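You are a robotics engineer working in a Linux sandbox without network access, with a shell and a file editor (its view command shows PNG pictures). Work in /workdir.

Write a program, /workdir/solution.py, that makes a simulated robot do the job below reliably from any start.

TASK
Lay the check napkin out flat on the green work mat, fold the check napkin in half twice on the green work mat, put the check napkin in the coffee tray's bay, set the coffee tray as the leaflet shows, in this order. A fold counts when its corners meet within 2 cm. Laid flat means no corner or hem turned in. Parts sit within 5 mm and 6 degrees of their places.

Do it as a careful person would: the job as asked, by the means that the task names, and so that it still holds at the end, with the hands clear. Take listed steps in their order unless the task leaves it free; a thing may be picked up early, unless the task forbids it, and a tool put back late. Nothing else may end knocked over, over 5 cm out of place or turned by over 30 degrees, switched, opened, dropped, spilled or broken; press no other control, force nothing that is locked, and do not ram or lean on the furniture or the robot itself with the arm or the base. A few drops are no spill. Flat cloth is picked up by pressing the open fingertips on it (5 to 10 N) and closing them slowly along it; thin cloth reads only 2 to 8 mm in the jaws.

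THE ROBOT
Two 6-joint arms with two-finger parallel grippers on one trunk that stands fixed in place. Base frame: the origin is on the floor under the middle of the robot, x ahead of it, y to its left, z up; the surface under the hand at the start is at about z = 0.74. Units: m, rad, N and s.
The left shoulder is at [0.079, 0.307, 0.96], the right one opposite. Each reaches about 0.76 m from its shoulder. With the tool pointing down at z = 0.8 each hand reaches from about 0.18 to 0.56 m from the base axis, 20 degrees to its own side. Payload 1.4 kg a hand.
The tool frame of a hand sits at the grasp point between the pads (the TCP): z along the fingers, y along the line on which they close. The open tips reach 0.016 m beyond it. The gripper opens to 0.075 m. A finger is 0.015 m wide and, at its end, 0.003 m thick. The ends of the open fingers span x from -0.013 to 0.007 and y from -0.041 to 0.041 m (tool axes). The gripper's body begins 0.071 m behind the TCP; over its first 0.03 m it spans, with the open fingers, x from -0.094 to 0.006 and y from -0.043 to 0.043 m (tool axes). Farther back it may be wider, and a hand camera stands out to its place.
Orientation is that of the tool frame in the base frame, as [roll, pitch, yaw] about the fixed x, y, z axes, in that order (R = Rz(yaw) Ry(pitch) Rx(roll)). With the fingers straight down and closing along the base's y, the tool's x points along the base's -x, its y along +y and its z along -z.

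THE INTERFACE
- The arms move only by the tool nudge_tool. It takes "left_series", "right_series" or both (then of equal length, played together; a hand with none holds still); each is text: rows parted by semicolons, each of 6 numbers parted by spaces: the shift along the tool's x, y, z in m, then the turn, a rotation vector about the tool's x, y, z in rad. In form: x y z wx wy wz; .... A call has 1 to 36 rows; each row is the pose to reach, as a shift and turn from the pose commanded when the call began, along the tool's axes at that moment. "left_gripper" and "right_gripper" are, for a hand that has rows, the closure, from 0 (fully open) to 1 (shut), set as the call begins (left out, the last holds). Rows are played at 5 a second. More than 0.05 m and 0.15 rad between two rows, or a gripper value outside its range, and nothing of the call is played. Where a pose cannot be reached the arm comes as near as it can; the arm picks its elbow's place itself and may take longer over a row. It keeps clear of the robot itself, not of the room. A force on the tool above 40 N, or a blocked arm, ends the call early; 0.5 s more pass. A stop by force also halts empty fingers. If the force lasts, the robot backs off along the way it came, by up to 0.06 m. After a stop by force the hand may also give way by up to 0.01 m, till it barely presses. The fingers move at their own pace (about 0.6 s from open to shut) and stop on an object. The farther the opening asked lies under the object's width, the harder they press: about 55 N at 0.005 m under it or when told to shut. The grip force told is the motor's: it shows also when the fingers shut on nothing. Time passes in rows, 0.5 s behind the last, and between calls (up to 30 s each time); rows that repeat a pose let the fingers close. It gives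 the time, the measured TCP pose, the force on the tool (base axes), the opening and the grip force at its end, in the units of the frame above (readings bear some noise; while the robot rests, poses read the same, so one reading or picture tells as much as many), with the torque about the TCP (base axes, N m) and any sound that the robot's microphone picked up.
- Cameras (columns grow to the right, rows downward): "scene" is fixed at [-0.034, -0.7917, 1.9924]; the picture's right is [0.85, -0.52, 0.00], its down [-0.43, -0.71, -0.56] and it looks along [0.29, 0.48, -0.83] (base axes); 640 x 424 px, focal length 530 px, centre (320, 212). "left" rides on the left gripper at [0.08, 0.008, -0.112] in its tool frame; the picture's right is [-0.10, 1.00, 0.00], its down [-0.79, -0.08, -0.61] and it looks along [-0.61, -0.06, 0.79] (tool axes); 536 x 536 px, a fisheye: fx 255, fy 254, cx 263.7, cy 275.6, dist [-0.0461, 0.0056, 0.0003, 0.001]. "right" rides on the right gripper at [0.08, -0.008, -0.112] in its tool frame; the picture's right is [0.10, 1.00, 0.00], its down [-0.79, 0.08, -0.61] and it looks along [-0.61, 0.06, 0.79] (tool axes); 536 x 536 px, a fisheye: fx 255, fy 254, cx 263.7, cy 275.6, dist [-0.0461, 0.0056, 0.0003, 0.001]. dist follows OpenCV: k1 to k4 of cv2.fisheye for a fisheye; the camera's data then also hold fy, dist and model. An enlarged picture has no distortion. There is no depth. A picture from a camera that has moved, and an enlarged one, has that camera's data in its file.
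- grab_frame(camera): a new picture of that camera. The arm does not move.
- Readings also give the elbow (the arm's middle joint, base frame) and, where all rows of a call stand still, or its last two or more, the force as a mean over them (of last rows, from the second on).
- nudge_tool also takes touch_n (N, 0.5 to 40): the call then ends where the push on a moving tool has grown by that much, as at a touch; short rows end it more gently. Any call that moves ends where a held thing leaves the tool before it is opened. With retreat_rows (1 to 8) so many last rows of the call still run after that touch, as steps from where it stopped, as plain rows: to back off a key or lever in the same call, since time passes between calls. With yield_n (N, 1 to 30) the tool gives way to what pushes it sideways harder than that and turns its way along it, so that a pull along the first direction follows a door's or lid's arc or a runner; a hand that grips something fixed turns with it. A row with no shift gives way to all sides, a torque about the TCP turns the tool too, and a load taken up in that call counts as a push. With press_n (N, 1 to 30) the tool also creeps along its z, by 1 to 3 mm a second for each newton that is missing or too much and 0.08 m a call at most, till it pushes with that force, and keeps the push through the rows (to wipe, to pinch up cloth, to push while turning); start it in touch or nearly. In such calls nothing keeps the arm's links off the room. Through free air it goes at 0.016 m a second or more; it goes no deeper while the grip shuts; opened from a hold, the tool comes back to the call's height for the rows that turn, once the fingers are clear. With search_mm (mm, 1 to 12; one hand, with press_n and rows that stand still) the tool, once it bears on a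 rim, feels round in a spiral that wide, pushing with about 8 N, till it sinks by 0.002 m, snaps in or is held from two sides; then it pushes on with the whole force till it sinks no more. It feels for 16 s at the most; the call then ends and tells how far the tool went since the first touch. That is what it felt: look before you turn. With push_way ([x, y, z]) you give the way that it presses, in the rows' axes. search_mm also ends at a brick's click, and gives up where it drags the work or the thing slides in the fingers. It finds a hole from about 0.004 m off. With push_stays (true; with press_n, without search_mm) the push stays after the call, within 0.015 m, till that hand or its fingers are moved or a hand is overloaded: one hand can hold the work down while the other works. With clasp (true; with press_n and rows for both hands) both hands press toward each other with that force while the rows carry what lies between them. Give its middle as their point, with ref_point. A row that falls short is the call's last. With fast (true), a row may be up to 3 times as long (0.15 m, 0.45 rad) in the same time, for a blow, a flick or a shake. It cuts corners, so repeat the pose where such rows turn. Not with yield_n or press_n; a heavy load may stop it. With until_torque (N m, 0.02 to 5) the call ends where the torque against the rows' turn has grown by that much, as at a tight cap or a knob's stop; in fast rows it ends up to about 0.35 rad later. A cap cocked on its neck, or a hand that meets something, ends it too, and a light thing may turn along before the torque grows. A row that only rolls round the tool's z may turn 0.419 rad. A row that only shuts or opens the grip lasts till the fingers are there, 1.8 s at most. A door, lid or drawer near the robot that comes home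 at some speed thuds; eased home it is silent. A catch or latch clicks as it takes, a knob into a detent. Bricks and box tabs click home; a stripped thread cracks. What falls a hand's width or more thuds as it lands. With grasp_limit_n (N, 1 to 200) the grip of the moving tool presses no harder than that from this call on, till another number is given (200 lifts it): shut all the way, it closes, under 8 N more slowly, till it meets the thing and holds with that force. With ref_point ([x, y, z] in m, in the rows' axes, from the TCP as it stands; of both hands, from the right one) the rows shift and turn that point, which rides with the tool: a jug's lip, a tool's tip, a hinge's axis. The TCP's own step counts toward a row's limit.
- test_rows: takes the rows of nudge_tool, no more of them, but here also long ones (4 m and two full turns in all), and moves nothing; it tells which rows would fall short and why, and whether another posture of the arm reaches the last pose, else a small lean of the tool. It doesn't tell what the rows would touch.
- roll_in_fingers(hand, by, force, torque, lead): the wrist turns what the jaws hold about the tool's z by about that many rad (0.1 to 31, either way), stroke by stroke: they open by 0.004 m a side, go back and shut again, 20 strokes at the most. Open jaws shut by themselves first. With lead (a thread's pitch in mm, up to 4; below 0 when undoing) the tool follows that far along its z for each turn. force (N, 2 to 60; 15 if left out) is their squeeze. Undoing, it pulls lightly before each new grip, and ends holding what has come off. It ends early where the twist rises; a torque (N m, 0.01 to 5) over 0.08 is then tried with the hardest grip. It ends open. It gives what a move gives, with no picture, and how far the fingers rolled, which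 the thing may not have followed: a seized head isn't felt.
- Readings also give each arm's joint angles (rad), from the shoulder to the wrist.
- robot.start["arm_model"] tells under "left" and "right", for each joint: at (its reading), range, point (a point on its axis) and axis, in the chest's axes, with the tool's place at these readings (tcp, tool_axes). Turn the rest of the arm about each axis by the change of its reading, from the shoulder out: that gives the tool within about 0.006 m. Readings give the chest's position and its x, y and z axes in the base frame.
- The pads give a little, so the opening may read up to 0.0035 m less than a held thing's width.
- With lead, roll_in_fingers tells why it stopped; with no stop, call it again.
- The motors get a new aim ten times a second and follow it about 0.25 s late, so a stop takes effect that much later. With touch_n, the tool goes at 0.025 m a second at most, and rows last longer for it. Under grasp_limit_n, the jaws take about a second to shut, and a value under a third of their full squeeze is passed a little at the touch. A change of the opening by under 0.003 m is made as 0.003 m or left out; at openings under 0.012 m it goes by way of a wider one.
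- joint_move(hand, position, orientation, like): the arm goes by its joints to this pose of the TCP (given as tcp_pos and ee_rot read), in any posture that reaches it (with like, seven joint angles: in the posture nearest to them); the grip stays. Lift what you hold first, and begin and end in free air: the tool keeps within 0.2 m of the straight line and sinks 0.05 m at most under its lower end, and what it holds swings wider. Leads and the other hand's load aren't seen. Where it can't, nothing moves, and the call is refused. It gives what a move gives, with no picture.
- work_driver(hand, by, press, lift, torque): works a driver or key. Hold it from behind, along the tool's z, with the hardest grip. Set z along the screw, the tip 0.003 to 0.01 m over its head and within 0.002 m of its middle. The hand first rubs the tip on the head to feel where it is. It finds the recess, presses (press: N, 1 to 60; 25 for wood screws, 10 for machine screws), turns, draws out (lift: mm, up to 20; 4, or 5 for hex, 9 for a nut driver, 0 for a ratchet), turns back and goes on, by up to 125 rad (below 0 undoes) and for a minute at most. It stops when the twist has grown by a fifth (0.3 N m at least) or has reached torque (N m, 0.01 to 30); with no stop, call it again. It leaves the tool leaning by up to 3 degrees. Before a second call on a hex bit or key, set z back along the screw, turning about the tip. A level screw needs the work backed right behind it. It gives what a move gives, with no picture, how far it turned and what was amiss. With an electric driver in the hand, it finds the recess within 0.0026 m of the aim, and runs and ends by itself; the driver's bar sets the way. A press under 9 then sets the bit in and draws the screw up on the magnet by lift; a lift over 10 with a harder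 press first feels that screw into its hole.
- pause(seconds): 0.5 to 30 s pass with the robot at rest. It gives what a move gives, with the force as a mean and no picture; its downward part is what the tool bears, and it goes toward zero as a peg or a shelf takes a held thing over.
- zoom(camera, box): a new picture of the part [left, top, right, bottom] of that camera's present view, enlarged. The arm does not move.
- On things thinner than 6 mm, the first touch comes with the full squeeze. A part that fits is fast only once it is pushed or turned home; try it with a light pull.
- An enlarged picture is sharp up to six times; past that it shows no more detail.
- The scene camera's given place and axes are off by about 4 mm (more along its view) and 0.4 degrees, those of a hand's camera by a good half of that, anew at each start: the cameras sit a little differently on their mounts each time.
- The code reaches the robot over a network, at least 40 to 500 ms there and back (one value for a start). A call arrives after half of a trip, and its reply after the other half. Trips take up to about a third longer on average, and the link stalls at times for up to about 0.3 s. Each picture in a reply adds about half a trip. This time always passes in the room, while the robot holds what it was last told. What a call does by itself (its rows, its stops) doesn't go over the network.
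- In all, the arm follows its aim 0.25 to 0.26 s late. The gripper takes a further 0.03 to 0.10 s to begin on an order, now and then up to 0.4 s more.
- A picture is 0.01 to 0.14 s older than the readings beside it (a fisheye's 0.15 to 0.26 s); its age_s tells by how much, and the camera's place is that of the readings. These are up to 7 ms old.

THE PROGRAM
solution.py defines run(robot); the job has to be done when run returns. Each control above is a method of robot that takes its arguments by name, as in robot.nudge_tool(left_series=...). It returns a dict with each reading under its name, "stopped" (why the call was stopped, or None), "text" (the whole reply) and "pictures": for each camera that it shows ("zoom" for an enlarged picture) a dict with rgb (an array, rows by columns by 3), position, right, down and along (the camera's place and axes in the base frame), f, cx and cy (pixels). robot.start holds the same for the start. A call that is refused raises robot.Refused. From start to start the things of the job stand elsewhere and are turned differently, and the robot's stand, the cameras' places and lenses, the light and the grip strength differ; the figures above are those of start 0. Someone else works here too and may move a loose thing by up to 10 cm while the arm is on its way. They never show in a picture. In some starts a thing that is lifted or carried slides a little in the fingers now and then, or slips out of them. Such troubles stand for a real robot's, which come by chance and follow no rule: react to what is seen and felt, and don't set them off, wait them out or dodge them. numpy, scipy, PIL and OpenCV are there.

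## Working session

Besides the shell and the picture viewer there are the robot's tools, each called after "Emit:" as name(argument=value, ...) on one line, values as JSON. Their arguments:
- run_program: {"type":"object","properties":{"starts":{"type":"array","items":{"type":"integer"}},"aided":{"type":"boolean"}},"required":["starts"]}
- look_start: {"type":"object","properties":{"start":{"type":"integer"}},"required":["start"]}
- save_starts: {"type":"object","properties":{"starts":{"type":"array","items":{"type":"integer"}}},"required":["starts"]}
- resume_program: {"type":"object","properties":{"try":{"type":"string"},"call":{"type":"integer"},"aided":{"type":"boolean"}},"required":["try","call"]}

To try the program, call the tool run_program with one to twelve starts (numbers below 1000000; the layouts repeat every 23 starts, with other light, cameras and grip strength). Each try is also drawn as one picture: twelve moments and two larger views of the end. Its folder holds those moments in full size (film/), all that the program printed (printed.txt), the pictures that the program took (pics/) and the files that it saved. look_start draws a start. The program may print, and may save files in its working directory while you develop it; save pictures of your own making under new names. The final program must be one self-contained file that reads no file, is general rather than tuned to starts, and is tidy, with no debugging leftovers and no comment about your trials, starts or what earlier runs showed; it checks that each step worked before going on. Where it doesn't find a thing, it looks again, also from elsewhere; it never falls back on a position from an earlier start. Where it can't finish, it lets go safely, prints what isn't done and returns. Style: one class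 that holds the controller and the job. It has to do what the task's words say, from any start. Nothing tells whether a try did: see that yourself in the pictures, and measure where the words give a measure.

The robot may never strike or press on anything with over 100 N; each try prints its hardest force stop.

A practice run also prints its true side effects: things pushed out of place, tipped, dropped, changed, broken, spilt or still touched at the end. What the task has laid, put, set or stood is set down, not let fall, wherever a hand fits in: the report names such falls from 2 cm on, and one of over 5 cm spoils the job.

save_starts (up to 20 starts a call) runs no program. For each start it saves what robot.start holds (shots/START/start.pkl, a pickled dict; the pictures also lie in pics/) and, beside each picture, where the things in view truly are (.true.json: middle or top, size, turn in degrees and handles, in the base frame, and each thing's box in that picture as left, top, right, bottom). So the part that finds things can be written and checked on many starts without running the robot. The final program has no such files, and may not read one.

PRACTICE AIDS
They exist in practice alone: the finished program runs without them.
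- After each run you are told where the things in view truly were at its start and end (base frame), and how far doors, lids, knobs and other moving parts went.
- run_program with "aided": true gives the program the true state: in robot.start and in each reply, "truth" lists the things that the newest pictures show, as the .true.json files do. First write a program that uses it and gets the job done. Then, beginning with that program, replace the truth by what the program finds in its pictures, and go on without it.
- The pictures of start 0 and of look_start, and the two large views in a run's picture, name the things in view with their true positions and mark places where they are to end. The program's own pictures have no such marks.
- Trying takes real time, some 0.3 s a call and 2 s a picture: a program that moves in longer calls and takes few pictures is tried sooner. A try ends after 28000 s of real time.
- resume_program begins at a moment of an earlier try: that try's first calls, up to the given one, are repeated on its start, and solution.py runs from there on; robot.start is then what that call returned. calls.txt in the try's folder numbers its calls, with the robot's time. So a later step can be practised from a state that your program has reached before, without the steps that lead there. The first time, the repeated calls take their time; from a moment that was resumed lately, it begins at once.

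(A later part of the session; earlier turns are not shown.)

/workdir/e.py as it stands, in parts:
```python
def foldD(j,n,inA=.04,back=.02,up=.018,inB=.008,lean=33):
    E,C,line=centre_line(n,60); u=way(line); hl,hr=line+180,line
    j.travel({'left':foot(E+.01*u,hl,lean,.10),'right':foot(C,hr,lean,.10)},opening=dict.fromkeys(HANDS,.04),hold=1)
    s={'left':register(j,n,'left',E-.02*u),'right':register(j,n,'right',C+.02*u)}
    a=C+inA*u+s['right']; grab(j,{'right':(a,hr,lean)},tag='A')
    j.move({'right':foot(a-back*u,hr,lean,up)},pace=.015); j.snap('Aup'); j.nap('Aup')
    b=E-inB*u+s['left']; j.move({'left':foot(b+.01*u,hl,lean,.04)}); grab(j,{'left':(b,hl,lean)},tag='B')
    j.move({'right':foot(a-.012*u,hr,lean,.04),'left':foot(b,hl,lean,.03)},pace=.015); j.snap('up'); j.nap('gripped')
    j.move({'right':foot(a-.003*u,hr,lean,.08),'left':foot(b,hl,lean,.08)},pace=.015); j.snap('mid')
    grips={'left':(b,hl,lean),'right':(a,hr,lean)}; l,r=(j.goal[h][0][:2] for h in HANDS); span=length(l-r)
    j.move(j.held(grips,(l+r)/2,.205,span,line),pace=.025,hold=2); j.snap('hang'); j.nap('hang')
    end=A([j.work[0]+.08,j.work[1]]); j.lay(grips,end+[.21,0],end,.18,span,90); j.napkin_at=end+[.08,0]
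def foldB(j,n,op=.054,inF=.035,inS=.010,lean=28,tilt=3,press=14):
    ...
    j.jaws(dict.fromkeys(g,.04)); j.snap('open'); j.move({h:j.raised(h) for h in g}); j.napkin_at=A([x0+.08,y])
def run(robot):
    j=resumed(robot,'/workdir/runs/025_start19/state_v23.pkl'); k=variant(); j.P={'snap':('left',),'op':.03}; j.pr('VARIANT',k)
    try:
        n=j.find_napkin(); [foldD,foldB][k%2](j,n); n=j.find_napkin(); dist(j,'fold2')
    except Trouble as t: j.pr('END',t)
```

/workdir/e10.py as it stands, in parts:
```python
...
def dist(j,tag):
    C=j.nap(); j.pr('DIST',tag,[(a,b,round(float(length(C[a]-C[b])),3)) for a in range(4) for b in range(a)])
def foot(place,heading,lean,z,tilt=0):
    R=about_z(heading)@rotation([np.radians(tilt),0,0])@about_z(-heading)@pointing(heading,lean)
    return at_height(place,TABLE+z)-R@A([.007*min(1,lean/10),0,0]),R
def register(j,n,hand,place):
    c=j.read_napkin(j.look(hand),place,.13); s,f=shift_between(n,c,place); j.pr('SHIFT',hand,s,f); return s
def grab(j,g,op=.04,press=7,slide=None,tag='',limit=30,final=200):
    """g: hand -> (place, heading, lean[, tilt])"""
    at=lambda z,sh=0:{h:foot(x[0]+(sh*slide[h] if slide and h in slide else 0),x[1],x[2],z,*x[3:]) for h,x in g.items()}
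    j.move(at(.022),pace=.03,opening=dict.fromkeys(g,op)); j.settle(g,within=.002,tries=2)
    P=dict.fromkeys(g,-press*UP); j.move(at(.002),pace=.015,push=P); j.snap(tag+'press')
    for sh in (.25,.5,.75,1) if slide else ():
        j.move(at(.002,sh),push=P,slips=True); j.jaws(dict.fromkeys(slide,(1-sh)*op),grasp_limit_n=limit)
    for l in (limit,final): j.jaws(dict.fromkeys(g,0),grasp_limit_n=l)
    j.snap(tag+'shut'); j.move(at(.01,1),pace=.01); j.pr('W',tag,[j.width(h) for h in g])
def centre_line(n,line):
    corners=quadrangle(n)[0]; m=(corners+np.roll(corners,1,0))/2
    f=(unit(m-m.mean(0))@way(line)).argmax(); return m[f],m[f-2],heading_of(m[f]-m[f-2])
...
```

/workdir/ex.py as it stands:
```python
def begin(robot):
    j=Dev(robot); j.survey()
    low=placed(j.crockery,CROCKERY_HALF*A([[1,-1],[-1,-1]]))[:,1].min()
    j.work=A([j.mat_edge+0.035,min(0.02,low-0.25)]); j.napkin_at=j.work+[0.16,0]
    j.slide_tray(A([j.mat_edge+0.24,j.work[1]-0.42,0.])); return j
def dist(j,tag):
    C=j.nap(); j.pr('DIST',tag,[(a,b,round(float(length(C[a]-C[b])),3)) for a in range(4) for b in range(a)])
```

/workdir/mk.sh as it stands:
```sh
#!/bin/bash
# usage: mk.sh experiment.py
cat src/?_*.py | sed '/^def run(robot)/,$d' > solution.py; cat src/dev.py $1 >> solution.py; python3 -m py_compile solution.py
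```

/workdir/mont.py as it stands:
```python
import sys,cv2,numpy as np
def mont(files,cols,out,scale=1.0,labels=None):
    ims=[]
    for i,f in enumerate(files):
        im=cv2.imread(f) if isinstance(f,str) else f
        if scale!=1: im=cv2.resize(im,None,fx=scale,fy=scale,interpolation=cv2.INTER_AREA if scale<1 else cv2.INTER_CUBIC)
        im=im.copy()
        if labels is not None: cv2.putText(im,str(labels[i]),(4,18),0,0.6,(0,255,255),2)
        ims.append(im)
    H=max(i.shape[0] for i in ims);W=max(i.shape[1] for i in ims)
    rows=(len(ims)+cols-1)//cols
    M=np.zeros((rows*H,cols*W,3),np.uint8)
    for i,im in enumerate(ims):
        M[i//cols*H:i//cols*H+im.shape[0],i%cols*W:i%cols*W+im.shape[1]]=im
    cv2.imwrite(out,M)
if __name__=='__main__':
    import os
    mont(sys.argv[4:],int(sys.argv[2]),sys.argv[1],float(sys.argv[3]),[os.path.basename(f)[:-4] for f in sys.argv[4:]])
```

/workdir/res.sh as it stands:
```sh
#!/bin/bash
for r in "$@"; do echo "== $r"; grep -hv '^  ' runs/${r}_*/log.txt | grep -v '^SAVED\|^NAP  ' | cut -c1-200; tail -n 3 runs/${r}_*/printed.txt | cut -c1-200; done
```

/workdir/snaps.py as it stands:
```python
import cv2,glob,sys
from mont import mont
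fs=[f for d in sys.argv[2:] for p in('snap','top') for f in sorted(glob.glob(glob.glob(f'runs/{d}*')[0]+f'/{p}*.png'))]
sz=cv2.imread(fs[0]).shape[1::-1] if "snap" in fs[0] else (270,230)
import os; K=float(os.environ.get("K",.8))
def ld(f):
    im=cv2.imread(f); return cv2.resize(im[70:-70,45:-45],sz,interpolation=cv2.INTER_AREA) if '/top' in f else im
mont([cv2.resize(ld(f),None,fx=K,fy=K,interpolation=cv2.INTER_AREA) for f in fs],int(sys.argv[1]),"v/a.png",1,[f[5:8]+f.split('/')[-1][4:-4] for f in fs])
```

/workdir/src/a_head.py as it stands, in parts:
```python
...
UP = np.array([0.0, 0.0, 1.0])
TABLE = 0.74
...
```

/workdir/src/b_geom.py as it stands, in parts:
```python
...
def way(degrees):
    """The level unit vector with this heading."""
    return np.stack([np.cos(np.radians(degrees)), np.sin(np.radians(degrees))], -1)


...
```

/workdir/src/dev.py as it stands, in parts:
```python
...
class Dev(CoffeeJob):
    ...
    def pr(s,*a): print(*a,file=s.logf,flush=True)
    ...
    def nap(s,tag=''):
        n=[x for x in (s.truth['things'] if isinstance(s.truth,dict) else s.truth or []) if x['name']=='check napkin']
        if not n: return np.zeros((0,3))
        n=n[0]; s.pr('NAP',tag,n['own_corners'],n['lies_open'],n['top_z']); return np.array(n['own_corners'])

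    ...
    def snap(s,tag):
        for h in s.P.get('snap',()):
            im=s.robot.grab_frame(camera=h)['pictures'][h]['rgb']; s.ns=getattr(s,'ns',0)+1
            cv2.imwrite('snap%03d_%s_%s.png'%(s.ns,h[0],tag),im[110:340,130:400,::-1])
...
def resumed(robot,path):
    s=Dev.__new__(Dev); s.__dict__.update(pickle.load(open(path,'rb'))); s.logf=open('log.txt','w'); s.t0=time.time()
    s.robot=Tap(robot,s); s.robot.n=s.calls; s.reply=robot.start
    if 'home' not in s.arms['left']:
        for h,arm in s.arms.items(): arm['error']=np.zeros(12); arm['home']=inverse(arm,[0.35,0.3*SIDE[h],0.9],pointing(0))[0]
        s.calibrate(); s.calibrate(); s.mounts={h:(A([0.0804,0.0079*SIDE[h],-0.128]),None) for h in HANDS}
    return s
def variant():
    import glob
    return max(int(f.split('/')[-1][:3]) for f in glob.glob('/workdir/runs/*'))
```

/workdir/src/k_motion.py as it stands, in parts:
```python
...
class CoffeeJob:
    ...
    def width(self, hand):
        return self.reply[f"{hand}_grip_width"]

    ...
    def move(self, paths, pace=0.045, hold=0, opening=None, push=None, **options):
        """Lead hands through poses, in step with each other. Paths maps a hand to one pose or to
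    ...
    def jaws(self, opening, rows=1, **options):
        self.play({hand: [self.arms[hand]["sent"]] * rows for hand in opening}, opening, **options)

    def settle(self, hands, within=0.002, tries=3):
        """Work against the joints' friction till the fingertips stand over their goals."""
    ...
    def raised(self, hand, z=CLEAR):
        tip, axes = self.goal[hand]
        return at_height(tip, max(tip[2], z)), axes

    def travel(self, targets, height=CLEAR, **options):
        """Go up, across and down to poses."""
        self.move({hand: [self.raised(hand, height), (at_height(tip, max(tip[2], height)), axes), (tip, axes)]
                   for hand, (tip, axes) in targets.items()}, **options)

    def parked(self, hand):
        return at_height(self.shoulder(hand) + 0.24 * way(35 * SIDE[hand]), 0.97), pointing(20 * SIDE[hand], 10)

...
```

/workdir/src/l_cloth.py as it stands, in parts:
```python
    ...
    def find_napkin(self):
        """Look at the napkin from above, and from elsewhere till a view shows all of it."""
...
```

View /workdir/v/a.png

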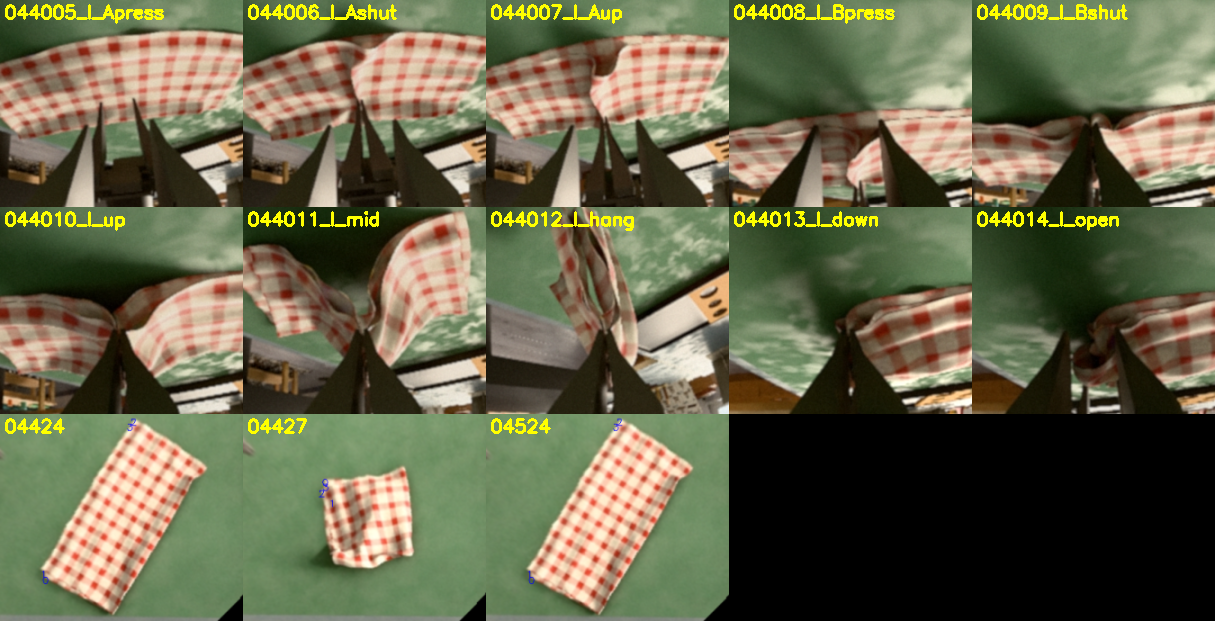

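```bash
cd /workdir
grep 'grab\|settle<grab' runs/044_start19/log.txt | cut -c1-150 | head -20; grep 'grab' runs/045_start19/log.txt | cut -c1-150
python3 - <<'E'
s=open('e.py').read()
s=s.replace("[foldD,foldB][k%2](j,n)","foldD(j,n,**[dict(inA=.04,back=.038,up=.03,lean=38),dict(inA=.065,back=.03,up=.033,lean=40)][k%2])")
s=s.replace("foot(a-.012*u,hr,lean,.04),'left':foot(b,hl,lean,.03)","foot(a-.02*u,hr,lean,.05),'left':foot(b,hl,lean,.03)").replace("foot(a-.003*u,hr,lean,.08),'left':foot(b,hl,lean,.08)","foot(a-.003*u,hr,lean,.085),'left':foot(b,hl,lean,.08)")
open('e.py','w').write(s)
E
cat ex.py ex2.py e.py > e10.py; ./mk.sh e10.py
```

```text
  grab<foldD c142 t 228.2 21 r [ 0.444 -0.009  0.765] err [-1. -1. -1.] F [-1.8, -0.6, 0.0] w 0.0396 0.1
  grab<foldD c143 t 229.8 23 r [ 0.446 -0.009  0.746] err [ 0. -1.  0.] F [-0.1, -1.9, 11.1] w 0.0396 0.0
  jaws<grab c145 t 233.4 34 r [ 0.446 -0.008  0.746] err [ 0.  0. -0.] F [-0.7, -1.1, 10.0] w 0.0018 30.1
  jaws<grab c146 t 235.0 38 r [ 0.446 -0.008  0.746] err [ 0.  0. -0.] F [-0.7, -0.7, 10.0] w 0.0016 59.2
  grab<foldD c148 t 236.6 45 r [ 0.445 -0.007  0.749] err [-1.  1. -5.] F [1.6, 1.3, -1.1] w 0.0016 58.2
  grab<foldD c152 t 240.7 58 l [0.487 0.067 0.767] err [1. 0. 1.] F [0.3, -0.3, 1.9] w 0.0396 0.0
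  grab<foldD c153 t 242.4 62 l [0.485 0.068 0.744] err [ 0.  1. -2.] F [0.6, 1.1, 7.8] w 0.0396 0.0
  jaws<grab c155 t 245.9 74 l [0.486 0.066 0.744] err [ 0. -1. -2.] F [-0.8, 0.1, 8.5] w 0.0028 30.0
  jaws<grab c156 t 247.4 79 l [0.486 0.066 0.744] err [ 1. -1. -2.] F [0.3, 0.3, 9.3] w 0.0022 59.2
  grab<foldD c158 t 248.9 84 l [0.482 0.067 0.747] err [-4. -0. -7.] F [2.9, -0.3, -0.5] w 0.0022 59.2
  grab<foldB c142 t 227.9 20 l [0.342 0.123 0.765] err [ 1.  3. -0.] F [1.6, 2.1, 1.9] w 0.0538 0.1
  grab<foldB c142 t 227.9 20 r [0.303 0.037 0.763] err [-3. -4. -3.] F [-0.8, -1.0, 0.5] w 0.0536 0.0
  settle<grab c143 t 228.9 20 l [0.342 0.122 0.764] err [ 0.  2. -2.] F [2.0, 2.8, -1.2] w 0.0538 0.0
  settle<grab c143 t 228.9 20 r [0.302 0.036 0.761] err [-4. -5. -4.] F [-1.7, -3.6, 1.4] w 0.0536 0.0
  settle<grab c144 t 230.0 21 l [0.341 0.122 0.764] err [-0.  2. -1.] F [2.0, 4.6, -1.6] w 0.0536 0.0
  settle<grab c144 t 230.0 21 r [0.302 0.037 0.762] err [-3. -5. -3.] F [0.6, -2.7, -0.5] w 0.0536 0.2
  grab<foldB c145 t 231.6 23 l [0.343 0.123 0.749] err [0. 0. 0.] F [0.2, 1.3, 1.4] w 0.0536 0.1
  grab<foldB c145 t 231.6 23 r [0.302 0.035 0.747] err [0. 0. 0.] F [0.2, -0.6, 2.1] w 0.0536 0.1
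```

Emit:
resume_program(try="025_start19", call=127, aided=true)

```text
start 19: the program ran to its end; ended at 273 s after 48 calls; force stops 0; side effects: none; picture: runs/046_start19/film.png
truly, at the start (base frame, m): check napkin middle [0.481, 0.035, 0.763], its own corners [[0.52, 0.163, 0.743], [0.489, 0.046, 0.74], [0.372, -0.06, 0.741], [0.527, 0.026, 0.751]], 20% lying open; coffee tray's bay top [0.449, -0.318, 0.746], turned -87.0 degrees; coffee tray middle [0.544, -0.313, 0.75], turned -87.0 degrees; blue coffee beaker middle [0.341, 0.409, 0.771], turned -86.0 degrees; blue coffee beaker middle [0.431, 0.329, 0.771], turned -86.0 degrees; cream pourer middle [0.516, 0.335, 0.778], turned -86.0 degrees; small tumbler middle [0.511, 0.42, 0.782], turned -86.0 degrees; small tumbler middle [0.601, 0.34, 0.782], turned -86.0 degrees; yellow sugar pot middle [0.426, 0.414, 0.77], turned -86.0 degrees; sugar pot lid middle [0.347, 0.324, 0.759], turned -86.0 degrees; crockery tray middle [0.471, 0.375, 0.746], turned -86.0 degrees
truly, at the end (base frame, m): check napkin middle [0.434, 0.008, 0.753], its own corners [[0.516, 0.091, 0.741], [0.454, 0.08, 0.741], [0.491, 0.091, 0.742], [0.476, 0.089, 0.748]], 22% lying open; green work mat top [0.52, 0.05, 0.74], turned 0.0 degrees; coffee tray middle [0.498, -0.394, 0.75], turned -89.0 degrees; blue coffee beaker middle [0.341, 0.409, 0.771], turned -86.0 degrees; blue coffee beaker middle [0.431, 0.329, 0.771], turned -86.0 degrees; cream pourer middle [0.516, 0.335, 0.778], turned -86.0 degrees; small tumbler middle [0.511, 0.42, 0.782], turned -86.0 degrees; small tumbler middle [0.601, 0.34, 0.782], turned -86.0 degrees; yellow sugar pot middle [0.426, 0.414, 0.77], turned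 -86.0 degrees; sugar pot lid middle [0.347, 0.324, 0.759], turned -86.0 degrees; crockery tray middle [0.471, 0.375, 0.746], turned -86.0 degrees
```

Emit:
resume_program(try="025_start19", call=127, aided=true)

```text
start 19: the program ran to its end; ended at 276 s after 52 calls; force stops 0; side effects: none; picture: runs/047_start19/film.png
truly, at the start (base frame, m): check napkin middle [0.481, 0.035, 0.763], its own corners [[0.52, 0.163, 0.743], [0.489, 0.046, 0.74], [0.372, -0.06, 0.741], [0.527, 0.026, 0.751]], 20% lying open; coffee tray's bay top [0.449, -0.318, 0.746], turned -87.0 degrees; coffee tray middle [0.544, -0.313, 0.75], turned -87.0 degrees; blue coffee beaker middle [0.341, 0.409, 0.771], turned -86.0 degrees; blue coffee beaker middle [0.431, 0.329, 0.771], turned -86.0 degrees; cream pourer middle [0.516, 0.335, 0.778], turned -86.0 degrees; small tumbler middle [0.511, 0.42, 0.782], turned -86.0 degrees; small tumbler middle [0.601, 0.34, 0.782], turned -86.0 degrees; yellow sugar pot middle [0.426, 0.414, 0.77], turned -86.0 degrees; sugar pot lid middle [0.347, 0.324, 0.759], turned -86.0 degrees; crockery tray middle [0.471, 0.375, 0.746], turned -86.0 degrees
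truly, at the end (base frame, m): check napkin middle [0.454, 0.0, 0.748], its own corners [[0.524, 0.106, 0.741], [0.477, 0.094, 0.741], [0.546, 0.04, 0.747], [0.531, 0.073, 0.747]], 27% lying open; green work mat top [0.52, 0.05, 0.74], turned 0.0 degrees; coffee tray middle [0.498, -0.394, 0.75], turned -89.0 degrees; blue coffee beaker middle [0.341, 0.409, 0.771], turned -86.0 degrees; blue coffee beaker middle [0.431, 0.329, 0.771], turned -86.0 degrees; cream pourer middle [0.516, 0.335, 0.778], turned -86.0 degrees; small tumbler middle [0.511, 0.42, 0.782], turned -86.0 degrees; small tumbler middle [0.601, 0.34, 0.782], turned -86.0 degrees; yellow sugar pot middle [0.426, 0.414, 0.77], turned -86.0 degrees; sugar pot lid middle [0.347, 0.324, 0.759], turned -86.0 degrees; crockery tray middle [0.471, 0.375, 0.746], turned -86.0 degrees
```

```bash
cd /workdir && ./res.sh 046 047; K=0.9 python3 snaps.py 6 046 047
```

```text
== 046
VARIANT 46
NAP look [[0.339, 0.161, 0.743], [0.352, 0.165, 0.744], [0.641, -0.006, 0.741], [0.632, 0.001, 0.741]] 0.5 0.756
SHIFT left [-0.01  -0.004] 0.98247814
SHIFT right [0.002 0.008] 0.9850884
W A [0.0016]
NAP Aup [[0.34, 0.15, 0.745], [0.372, 0.132, 0.743], [0.6, 0.003, 0.744], [0.621, -0.002, 0.742]] 0.48 0.781
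W B [0.002]
NAP gripped [[0.366, 0.152, 0.746], [0.394, 0.13, 0.742], [0.591, 0.025, 0.744], [0.608, 0.024, 0.742]] 0.43 0.8
NAP hang [[0.462, 0.115, 0.792], [0.472, 0.1, 0.821], [0.489, 0.082, 0.816], [0.494, 0.092, 0.804]] 0.12 0.953
NAP look [[0.516, 0.091, 0.741], [0.454, 0.08, 0.741], [0.491, 0.091, 0.742], [0.476, 0.089, 0.748]] 0.22 0.777
DIST fold2 [(1, 0, 0.063), (2, 0, 0.025), (2, 1, 0.039), (3, 0, 0.041), (3, 1, 0.025), (3, 2, 0.016)]
== 047
VARIANT 47
NAP look [[0.339, 0.161, 0.743], [0.352, 0.165, 0.744], [0.641, -0.006, 0.741], [0.632, 0.001, 0.741]] 0.5 0.756
SHIFT left [-0.01  -0.004] 0.98106766
SHIFT right [0.004 0.008] 0.9847905
W A [0.0016]
NAP Aup [[0.343, 0.155, 0.746], [0.381, 0.14, 0.742], [0.606, 0.015, 0.742], [0.627, 0.002, 0.742]] 0.49 0.783
W B [0.0016]
NAP gripped [[0.365, 0.159, 0.746], [0.398, 0.14, 0.742], [0.597, 0.03, 0.742], [0.619, 0.02, 0.742]] 0.45 0.799
NAP hang [[0.519, 0.099, 0.791], [0.506, 0.1, 0.833], [0.499, 0.046, 0.776], [0.524, 0.072, 0.792]] 0.11 0.952
NAP look [[0.524, 0.106, 0.741], [0.477, 0.094, 0.741], [0.546, 0.04, 0.747], [0.531, 0.073, 0.747]] 0.27 0.78
DIST fold2 [(1, 0, 0.049), (2, 0, 0.07), (2, 1, 0.088), (3, 0, 0.034), (3, 1, 0.058), (3, 2, 0.036)]
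```

View /workdir/v/a.png

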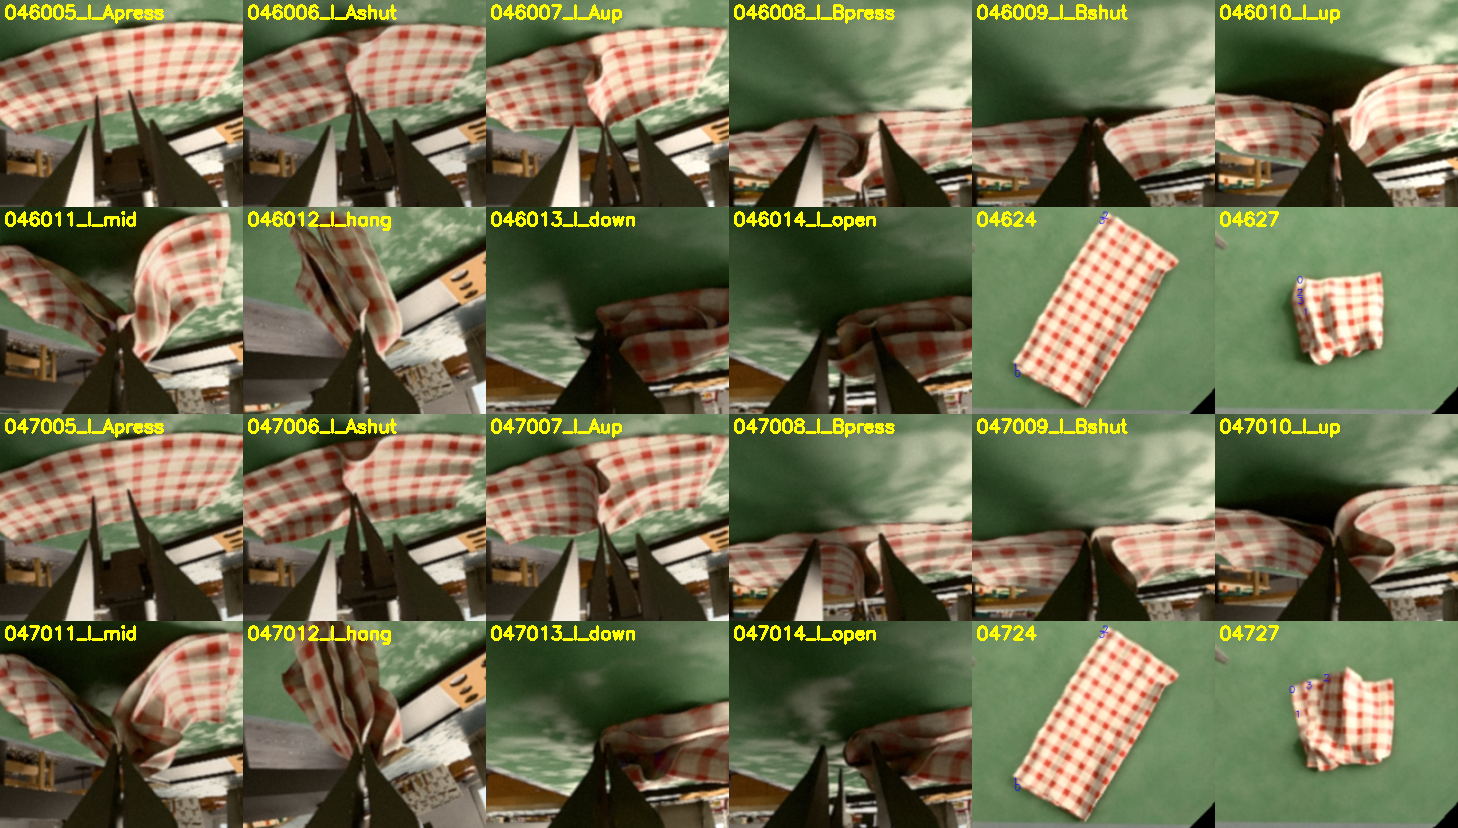

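```bash
cd /workdir
python3 - <<'E'
s=open('e.py').read()
i=s.index('def run(robot)')
s=s[:i]+'''def slow(j,n):
    E,C,line=centre_line(n,60); u=way(line); v=way(line-90); j.travel({'right':j.parked('right')})
    j.travel({'left':foot(E-.02*u,line+180,0,.10)},opening={'left':.04},hold=1); s=register(j,n,'left',E-.02*u)
    for off,ins,lim,pr in((-.11,.012,2,8),(.0,.0,5,10),(.10,.012,30,2)):
        p=E-ins*u+off*v+s; lean=0 if off<.05 else 15
        j.travel({'left':foot(p,line+180,lean,.022)},height=TABLE+.05,opening={'left':.04}); j.settle(['left']); j.move({'left':foot(p,line+180,lean,.002)},pace=.015,push={'left':-.6*pr*UP}); j.snap('press')
        j.jaws({'left':0},rows=25,grasp_limit_n=lim); w=j.width('left'); j.jaws({'left':0},grasp_limit_n=30); j.snap('shut'); j.pr('W',w,j.width('left'),j.reply['left_contact_force'])
        j.move({'left':foot(p,line+180,lean,.03)},pace=.015); j.snap('up'); j.move({'left':foot(p,line+180,lean,.002)},pace=.015,push={'left':-4*UP}); j.jaws({'left':.045})
def run(robot):
    j=resumed(robot,'/workdir/runs/025_start19/state_v23.pkl'); k=variant(); j.P={'snap':('left',),'op':.03}; j.pr('VARIANT',k)
    try:
        n=j.find_napkin()
        if k%2==0: slow(j,n); j.move({'left':j.raised('left')})
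        else: foldB(j,n,press=8)
        n=j.find_napkin(); dist(j,'fold2')
    except Trouble as t: j.pr('END',t)
'''
open('e.py','w').write(s)
E
cat ex.py ex2.py e.py > e10.py; ./mk.sh e10.py
```

```text
(no output)
```

Emit:
resume_program(try="025_start19", call=127, aided=true)

```text
start 19: the program ran to its end; ended at 297 s after 53 calls; force stops 0; side effects: none; picture: runs/048_start19/film.png
truly, at the start (base frame, m): check napkin middle [0.481, 0.035, 0.763], its own corners [[0.52, 0.163, 0.743], [0.489, 0.046, 0.74], [0.372, -0.06, 0.741], [0.527, 0.026, 0.751]], 20% lying open; coffee tray's bay top [0.449, -0.318, 0.746], turned -87.0 degrees; coffee tray middle [0.544, -0.313, 0.75], turned -87.0 degrees; blue coffee beaker middle [0.341, 0.409, 0.771], turned -86.0 degrees; blue coffee beaker middle [0.431, 0.329, 0.771], turned -86.0 degrees; cream pourer middle [0.516, 0.335, 0.778], turned -86.0 degrees; small tumbler middle [0.511, 0.42, 0.782], turned -86.0 degrees; small tumbler middle [0.601, 0.34, 0.782], turned -86.0 degrees; yellow sugar pot middle [0.426, 0.414, 0.77], turned -86.0 degrees; sugar pot lid middle [0.347, 0.324, 0.759], turned -86.0 degrees; crockery tray middle [0.471, 0.375, 0.746], turned -86.0 degrees
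truly, at the end (base frame, m): check napkin middle [0.449, 0.035, 0.744], its own corners [[0.336, 0.166, 0.744], [0.359, 0.171, 0.742], [0.603, 0.084, 0.741], [0.617, 0.041, 0.742]], 48% lying open; green work mat top [0.52, 0.05, 0.74], turned 0.0 degrees; coffee tray middle [0.498, -0.394, 0.75], turned -89.0 degrees; blue coffee beaker middle [0.341, 0.409, 0.771], turned -86.0 degrees; blue coffee beaker middle [0.431, 0.329, 0.771], turned -86.0 degrees; cream pourer middle [0.516, 0.335, 0.778], turned -86.0 degrees; small tumbler middle [0.511, 0.42, 0.782], turned -86.0 degrees; small tumbler middle [0.601, 0.34, 0.782], turned -86.0 degrees; yellow sugar pot middle [0.426, 0.414, 0.77], turned -86.0 degrees; sugar pot lid middle [0.347, 0.324, 0.759], turned -86.0 degrees; crockery tray middle [0.471, 0.375, 0.746], turned -86.0 degrees
```

Emit:
resume_program(try="025_start19", call=127, aided=true)

```text
start 19: the program ran to its end; ended at 235 s after 21 calls; force stops 0; side effects: ct napkin is still touched; picture: runs/049_start19/film.png
truly, at the start (base frame, m): check napkin middle [0.481, 0.035, 0.763], its own corners [[0.52, 0.163, 0.743], [0.489, 0.046, 0.74], [0.372, -0.06, 0.741], [0.527, 0.026, 0.751]], 20% lying open; coffee tray's bay top [0.449, -0.318, 0.746], turned -87.0 degrees; coffee tray middle [0.544, -0.313, 0.75], turned -87.0 degrees; blue coffee beaker middle [0.341, 0.409, 0.771], turned -86.0 degrees; blue coffee beaker middle [0.431, 0.329, 0.771], turned -86.0 degrees; cream pourer middle [0.516, 0.335, 0.778], turned -86.0 degrees; small tumbler middle [0.511, 0.42, 0.782], turned -86.0 degrees; small tumbler middle [0.601, 0.34, 0.782], turned -86.0 degrees; yellow sugar pot middle [0.426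, 0.414, 0.77], turned -86.0 degrees; sugar pot lid middle [0.347, 0.324, 0.759], turned -86.0 degrees; crockery tray middle [0.471, 0.375, 0.746], turned -86.0 degrees
truly, at the end (base frame, m): check napkin middle [0.449, 0.015, 0.742], its own corners [[0.339, 0.162, 0.747], [0.35, 0.166, 0.746], [0.635, -0.005, 0.741], [0.626, 0.002, 0.741]], 50% lying open; green work mat top [0.52, 0.05, 0.74], turned 0.0 degrees; coffee tray's bay top [0.403, -0.396, 0.746], turned -89.0 degrees; coffee tray middle [0.498, -0.394, 0.75], turned -89.0 degrees; blue coffee beaker middle [0.341, 0.409, 0.771], turned -86.0 degrees; blue coffee beaker middle [0.431, 0.329, 0.771], turned -86.0 degrees; cream pourer middle [0.516, 0.335, 0.778], turned -86.0 degrees; small tumbler middle [0.511, 0.42, 0.782], turned -86.0 degrees; small tumbler middle [0.601, 0.34, 0.782], turned -86.0 degrees; yellow sugar pot middle [0.426, 0.414, 0.77], turned -86.0 degrees; sugar pot lid middle [0.347, 0.324, 0.759], turned -86.0 degrees; crockery tray middle [0.471, 0.375, 0.746], turned -86.0 degrees
```

```bash
cd /workdir && ./res.sh 048 049; K=0.9 python3 snaps.py 6 048 049
```

```text
== 048
VARIANT 48
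NAP look [[0.339, 0.161, 0.743], [0.352, 0.165, 0.744], [0.641, -0.006, 0.741], [0.632, 0.001, 0.741]] 0.5 0.756
SHIFT left [ 0.016 -0.016] 0.98193884
W 0.0068 0.002 [-0.1, -0.2, 6.5]
W 0.0098 0.002 [-1.0, -0.3, 9.0]
W 0.0 0.0 [-2.6, 1.4, 0.3]
NAP look [[0.336, 0.166, 0.744], [0.359, 0.171, 0.742], [0.603, 0.084, 0.741], [0.617, 0.041, 0.742]] 0.48 0.766
DIST fold2 [(1, 0, 0.024), (2, 0, 0.279), (2, 1, 0.259), (3, 0, 0.308), (3, 1, 0.289), (3, 2, 0.045)]
== 049
VARIANT 49
NAP look [[0.339, 0.161, 0.743], [0.352, 0.165, 0.744], [0.641, -0.006, 0.741], [0.632, 0.001, 0.741]] 0.5 0.756
SHIFT left [-0.012 -0.006] 0.9779133
SHIFT right [0.    0.008] 0.98312056
TROUBLE stopped in row 1 (right hand): the held thing left the tool; the commanded pose is now the measured one []
END stopped in row 1 (right hand): the held thing left the tool; the commanded pose is now the measured one
```

View /workdir/v/a.png

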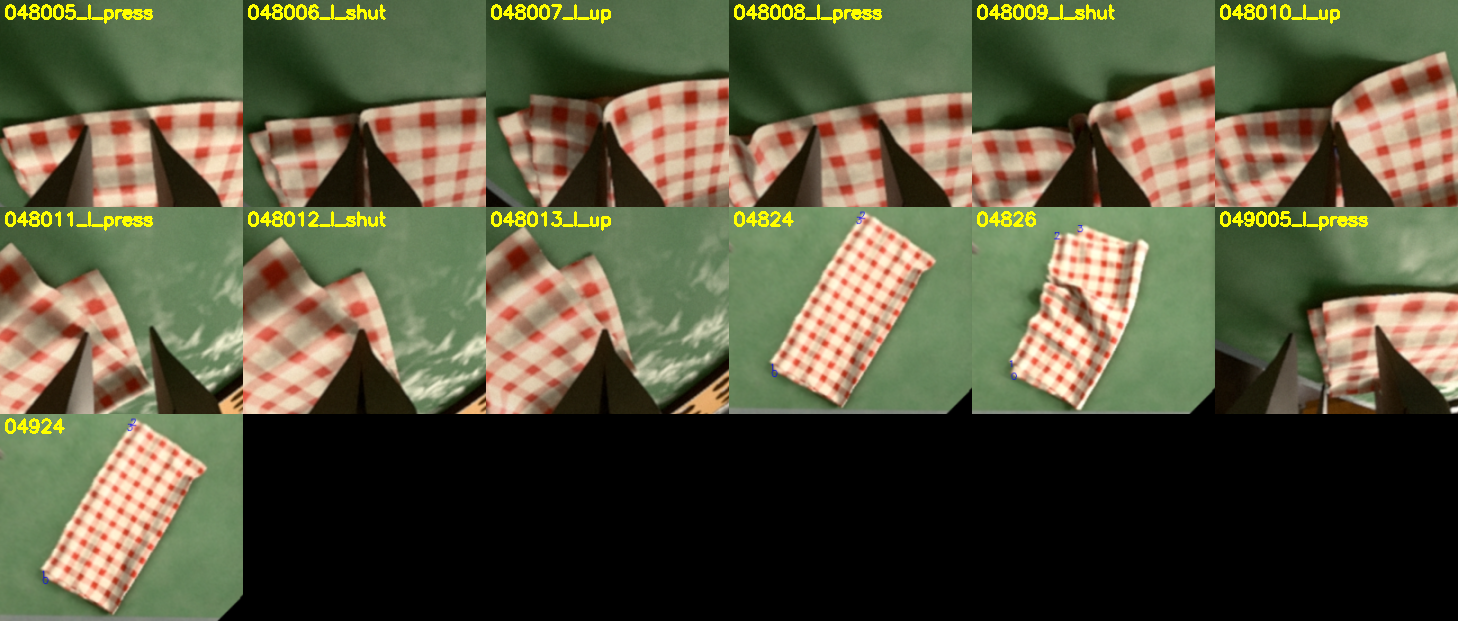

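```bash
cd /workdir && python3 - <<'E'
s=open('ex2.py').read()
s=s.replace("(1-sh)*op),grasp_limit_n=limit)","(1-sh)*op),grasp_limit_n=limit,slips=True)").replace("j.jaws(dict.fromkeys(g,0),grasp_limit_n=l)","j.jaws(dict.fromkeys(g,0),grasp_limit_n=l,slips=True)")
open('ex2.py','w').write(s)
s=open('e.py').read()
i=s.index('def slow(')
s=s[:i]+'''def slow(j,n,ins,lim,pr,op=.04):
    E,C,line=centre_line(n,60); u=way(line); v=way(line-90); j.travel({'right':j.parked('right')})
    j.travel({'left':foot(E-.02*u,line+180,0,.10)},opening={'left':op},hold=1); s=register(j,n,'left',E-.02*u)
    p=E-ins*u+s; lean=0
    j.travel({'left':foot(p,line+180,lean,.022)},height=TABLE+.05); j.settle(['left']); j.move({'left':foot(p,line+180,lean,.002)},pace=.015,push={'left':-.6*pr*UP}); j.snap('press')
    j.jaws({'left':0},rows=25 if lim<8 else 1,grasp_limit_n=lim); w=j.width('left'); j.snap('slow'); j.jaws({'left':0},grasp_limit_n=200); j.snap('shut'); j.pr('W',w,j.width('left'),j.reply['left_contact_force'])
    j.move({'left':foot(p,line+180,lean,.03)},pace=.015); j.snap('up'); j.move({'left':foot(p-.02*u,line+180,lean,.09)},pace=.015,hold=2); j.snap('up2'); j.nap('up')
def run(robot):
    j=resumed(robot,'/workdir/runs/025_start19/state_v23.pkl'); k=variant(); j.P={'snap':('left',),'op':.03}; j.pr('VARIANT',k)
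    try:
        n=j.find_napkin()
        if k%3==2: slow(j,n,0,5,10)
        elif k%3==0: slow(j,n,-.005,30,10)
        else: foldB(j,n,press=8); n=j.find_napkin(); dist(j,'fold2')
    except Trouble as t: j.pr('END',t)
'''
open('e.py','w').write(s)
E
cat ex.py ex2.py e.py > e10.py; ./mk.sh e10.py
```

```text
(no output)
```

Emit:
resume_program(try="025_start19", call=127, aided=true)

```text
start 19: the program ran to its end; ended at 248 s after 26 calls; force stops 0; side effects: ct napkin is still touched; picture: runs/050_start19/film.png
truly, at the start (base frame, m): check napkin middle [0.481, 0.035, 0.763], its own corners [[0.52, 0.163, 0.743], [0.489, 0.046, 0.74], [0.372, -0.06, 0.741], [0.527, 0.026, 0.751]], 20% lying open; coffee tray's bay top [0.449, -0.318, 0.746], turned -87.0 degrees; coffee tray middle [0.544, -0.313, 0.75], turned -87.0 degrees; blue coffee beaker middle [0.341, 0.409, 0.771], turned -86.0 degrees; blue coffee beaker middle [0.431, 0.329, 0.771], turned -86.0 degrees; cream pourer middle [0.516, 0.335, 0.778], turned -86.0 degrees; small tumbler middle [0.511, 0.42, 0.782], turned -86.0 degrees; small tumbler middle [0.601, 0.34, 0.782], turned -86.0 degrees; yellow sugar pot middle [0.426, 0.414, 0.77], turned -86.0 degrees; sugar pot lid middle [0.347, 0.324, 0.759], turned -86.0 degrees; crockery tray middle [0.471, 0.375, 0.746], turned -86.0 degrees
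truly, at the end (base frame, m): check napkin middle [0.456, 0.017, 0.755], its own corners [[0.348, 0.162, 0.746], [0.408, 0.158, 0.741], [0.592, 0.052, 0.741], [0.628, 0.008, 0.742]], 47% lying open; green work mat top [0.52, 0.05, 0.74], turned 0.0 degrees; coffee tray's bay top [0.403, -0.396, 0.746], turned -89.0 degrees; coffee tray middle [0.498, -0.394, 0.75], turned -89.0 degrees; blue coffee beaker middle [0.341, 0.409, 0.771], turned -86.0 degrees; blue coffee beaker middle [0.431, 0.329, 0.771], turned -86.0 degrees; cream pourer middle [0.516, 0.335, 0.778], turned -86.0 degrees; small tumbler middle [0.511, 0.42, 0.782], turned -86.0 degrees; small tumbler middle [0.601, 0.34, 0.782], turned -86.0 degrees; yellow sugar pot middle [0.426, 0.414, 0.77], turned -86.0 degrees; sugar pot lid middle [0.347, 0.324, 0.759], turned -86.0 degrees; crockery tray middle [0.471, 0.375, 0.746], turned -86.0 degrees; coffee tray leaflet middle [0.817, 0.218, 0.873], turned -87.0 degrees
```

Emit:
resume_program(try="025_start19", call=127, aided=true)

```text
start 19: the program ran to its end; ended at 246 s after 28 calls; force stops 0; side effects: ct napkin is still touched; picture: runs/051_start19/film.png
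truly, at the start (base frame, m): check napkin middle [0.481, 0.035, 0.763], its own corners [[0.52, 0.163, 0.743], [0.489, 0.046, 0.74], [0.372, -0.06, 0.741], [0.527, 0.026, 0.751]], 20% lying open; coffee tray's bay top [0.449, -0.318, 0.746], turned -87.0 degrees; coffee tray middle [0.544, -0.313, 0.75], turned -87.0 degrees; blue coffee beaker middle [0.341, 0.409, 0.771], turned -86.0 degrees; blue coffee beaker middle [0.431, 0.329, 0.771], turned -86.0 degrees; cream pourer middle [0.516, 0.335, 0.778], turned -86.0 degrees; small tumbler middle [0.511, 0.42, 0.782], turned -86.0 degrees; small tumbler middle [0.601, 0.34, 0.782], turned -86.0 degrees; yellow sugar pot middle [0.426, 0.414, 0.77], turned -86.0 degrees; sugar pot lid middle [0.347, 0.324, 0.759], turned -86.0 degrees; crockery tray middle [0.471, 0.375, 0.746], turned -86.0 degrees
truly, at the end (base frame, m): check napkin middle [0.456, 0.017, 0.754], its own corners [[0.35, 0.163, 0.746], [0.402, 0.159, 0.741], [0.596, 0.05, 0.741], [0.629, 0.007, 0.742]], 48% lying open; green work mat top [0.52, 0.05, 0.74], turned 0.0 degrees; coffee tray's bay top [0.403, -0.396, 0.746], turned -89.0 degrees; coffee tray middle [0.498, -0.394, 0.75], turned -89.0 degrees; blue coffee beaker middle [0.341, 0.409, 0.771], turned -86.0 degrees; blue coffee beaker middle [0.431, 0.329, 0.771], turned -86.0 degrees; cream pourer middle [0.516, 0.335, 0.778], turned -86.0 degrees; small tumbler middle [0.511, 0.42, 0.782], turned -86.0 degrees; small tumbler middle [0.601, 0.34, 0.782], turned -86.0 degrees; yellow sugar pot middle [0.426, 0.414, 0.77], turned -86.0 degrees; sugar pot lid middle [0.347, 0.324, 0.759], turned -86.0 degrees; crockery tray middle [0.471, 0.375, 0.746], turned -86.0 degrees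; coffee tray leaflet middle [0.817, 0.218, 0.873], turned -87.0 degrees
```

Emit:
resume_program(try="025_start19", call=127, aided=true)

```text
start 19: the program ran to its end; ended at 232 s after 18 calls; force stops 1, the hardest at 40 N; side effects: ct napkin is still touched; picture: runs/052_start19/film.png
truly, at the start (base frame, m): check napkin middle [0.481, 0.035, 0.763], its own corners [[0.52, 0.163, 0.743], [0.489, 0.046, 0.74], [0.372, -0.06, 0.741], [0.527, 0.026, 0.751]], 20% lying open; coffee tray's bay top [0.449, -0.318, 0.746], turned -87.0 degrees; coffee tray middle [0.544, -0.313, 0.75], turned -87.0 degrees; blue coffee beaker middle [0.341, 0.409, 0.771], turned -86.0 degrees; blue coffee beaker middle [0.431, 0.329, 0.771], turned -86.0 degrees; cream pourer middle [0.516, 0.335, 0.778], turned -86.0 degrees; small tumbler middle [0.511, 0.42, 0.782], turned -86.0 degrees; small tumbler middle [0.601, 0.34, 0.782], turned -86.0 degrees; yellow sugar pot middle [0.426, 0.414, 0.77], turned -86.0 degrees; sugar pot lid middle [0.347, 0.324, 0.759], turned -86.0 degrees; crockery tray middle [0.471, 0.375, 0.746], turned -86.0 degrees
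truly, at the end (base frame, m): check napkin middle [0.454, 0.014, 0.742], its own corners [[0.339, 0.161, 0.743], [0.352, 0.165, 0.744], [0.641, -0.006, 0.741], [0.632, 0.001, 0.741]], 50% lying open; green work mat top [0.52, 0.05, 0.74], turned 0.0 degrees; coffee tray's bay top [0.403, -0.396, 0.746], turned -89.0 degrees; coffee tray middle [0.498, -0.394, 0.75], turned -89.0 degrees; blue coffee beaker middle [0.341, 0.409, 0.771], turned -86.0 degrees; blue coffee beaker middle [0.431, 0.329, 0.771], turned -86.0 degrees; cream pourer middle [0.516, 0.335, 0.778], turned -86.0 degrees; small tumbler middle [0.511, 0.42, 0.782], turned -86.0 degrees; small tumbler middle [0.601, 0.34, 0.782], turned -86.0 degrees; yellow sugar pot middle [0.426, 0.414, 0.77], turned -86.0 degrees; sugar pot lid middle [0.347, 0.324, 0.759], turned -86.0 degrees; crockery tray middle [0.471, 0.375, 0.746], turned -86.0 degrees
```

```bash
cd /workdir && ./res.sh 050 051 052; K=0.9 python3 snaps.py 6 050 051 052
```

```text
== 050
VARIANT 50
NAP look [[0.339, 0.161, 0.743], [0.352, 0.165, 0.744], [0.641, -0.006, 0.741], [0.632, 0.001, 0.741]] 0.5 0.756
SHIFT left [ 0.016 -0.016] 0.98178667
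W 0.0022 0.0016 [1.4, -0.6, 7.9]
NAP up [[0.348, 0.162, 0.746], [0.407, 0.158, 0.741], [0.592, 0.052, 0.741], [0.628, 0.008, 0.742]] 0.47 0.84
== 051
VARIANT 51
NAP look [[0.339, 0.161, 0.743], [0.352, 0.165, 0.744], [0.641, -0.006, 0.741], [0.632, 0.001, 0.741]] 0.5 0.756
SHIFT left [ 0.016 -0.016] 0.9828963
W 0.0018 0.0016 [-2.0, 1.3, 6.2]
NAP up [[0.35, 0.163, 0.746], [0.402, 0.159, 0.741], [0.596, 0.05, 0.741], [0.629, 0.007, 0.742]] 0.48 0.835
== 052
VARIANT 52
NAP look [[0.339, 0.161, 0.743], [0.352, 0.165, 0.744], [0.641, -0.006, 0.741], [0.632, 0.001, 0.741]] 0.5 0.756
SHIFT left [-0.012 -0.006] 0.97813755
SHIFT right [0.    0.008] 0.98303765
TROUBLE stopped in row 4 (right hand): the force on the tool passed its limit at 40 N (the readings are from after the stop) (hand on the other arm); the commanded pose is now the measured one []
END stopped in row 4 (right hand): the force on the tool passed its limit at 40 N (the readings are from after the stop) (hand on the other arm); the commanded pose is now the measured one
```

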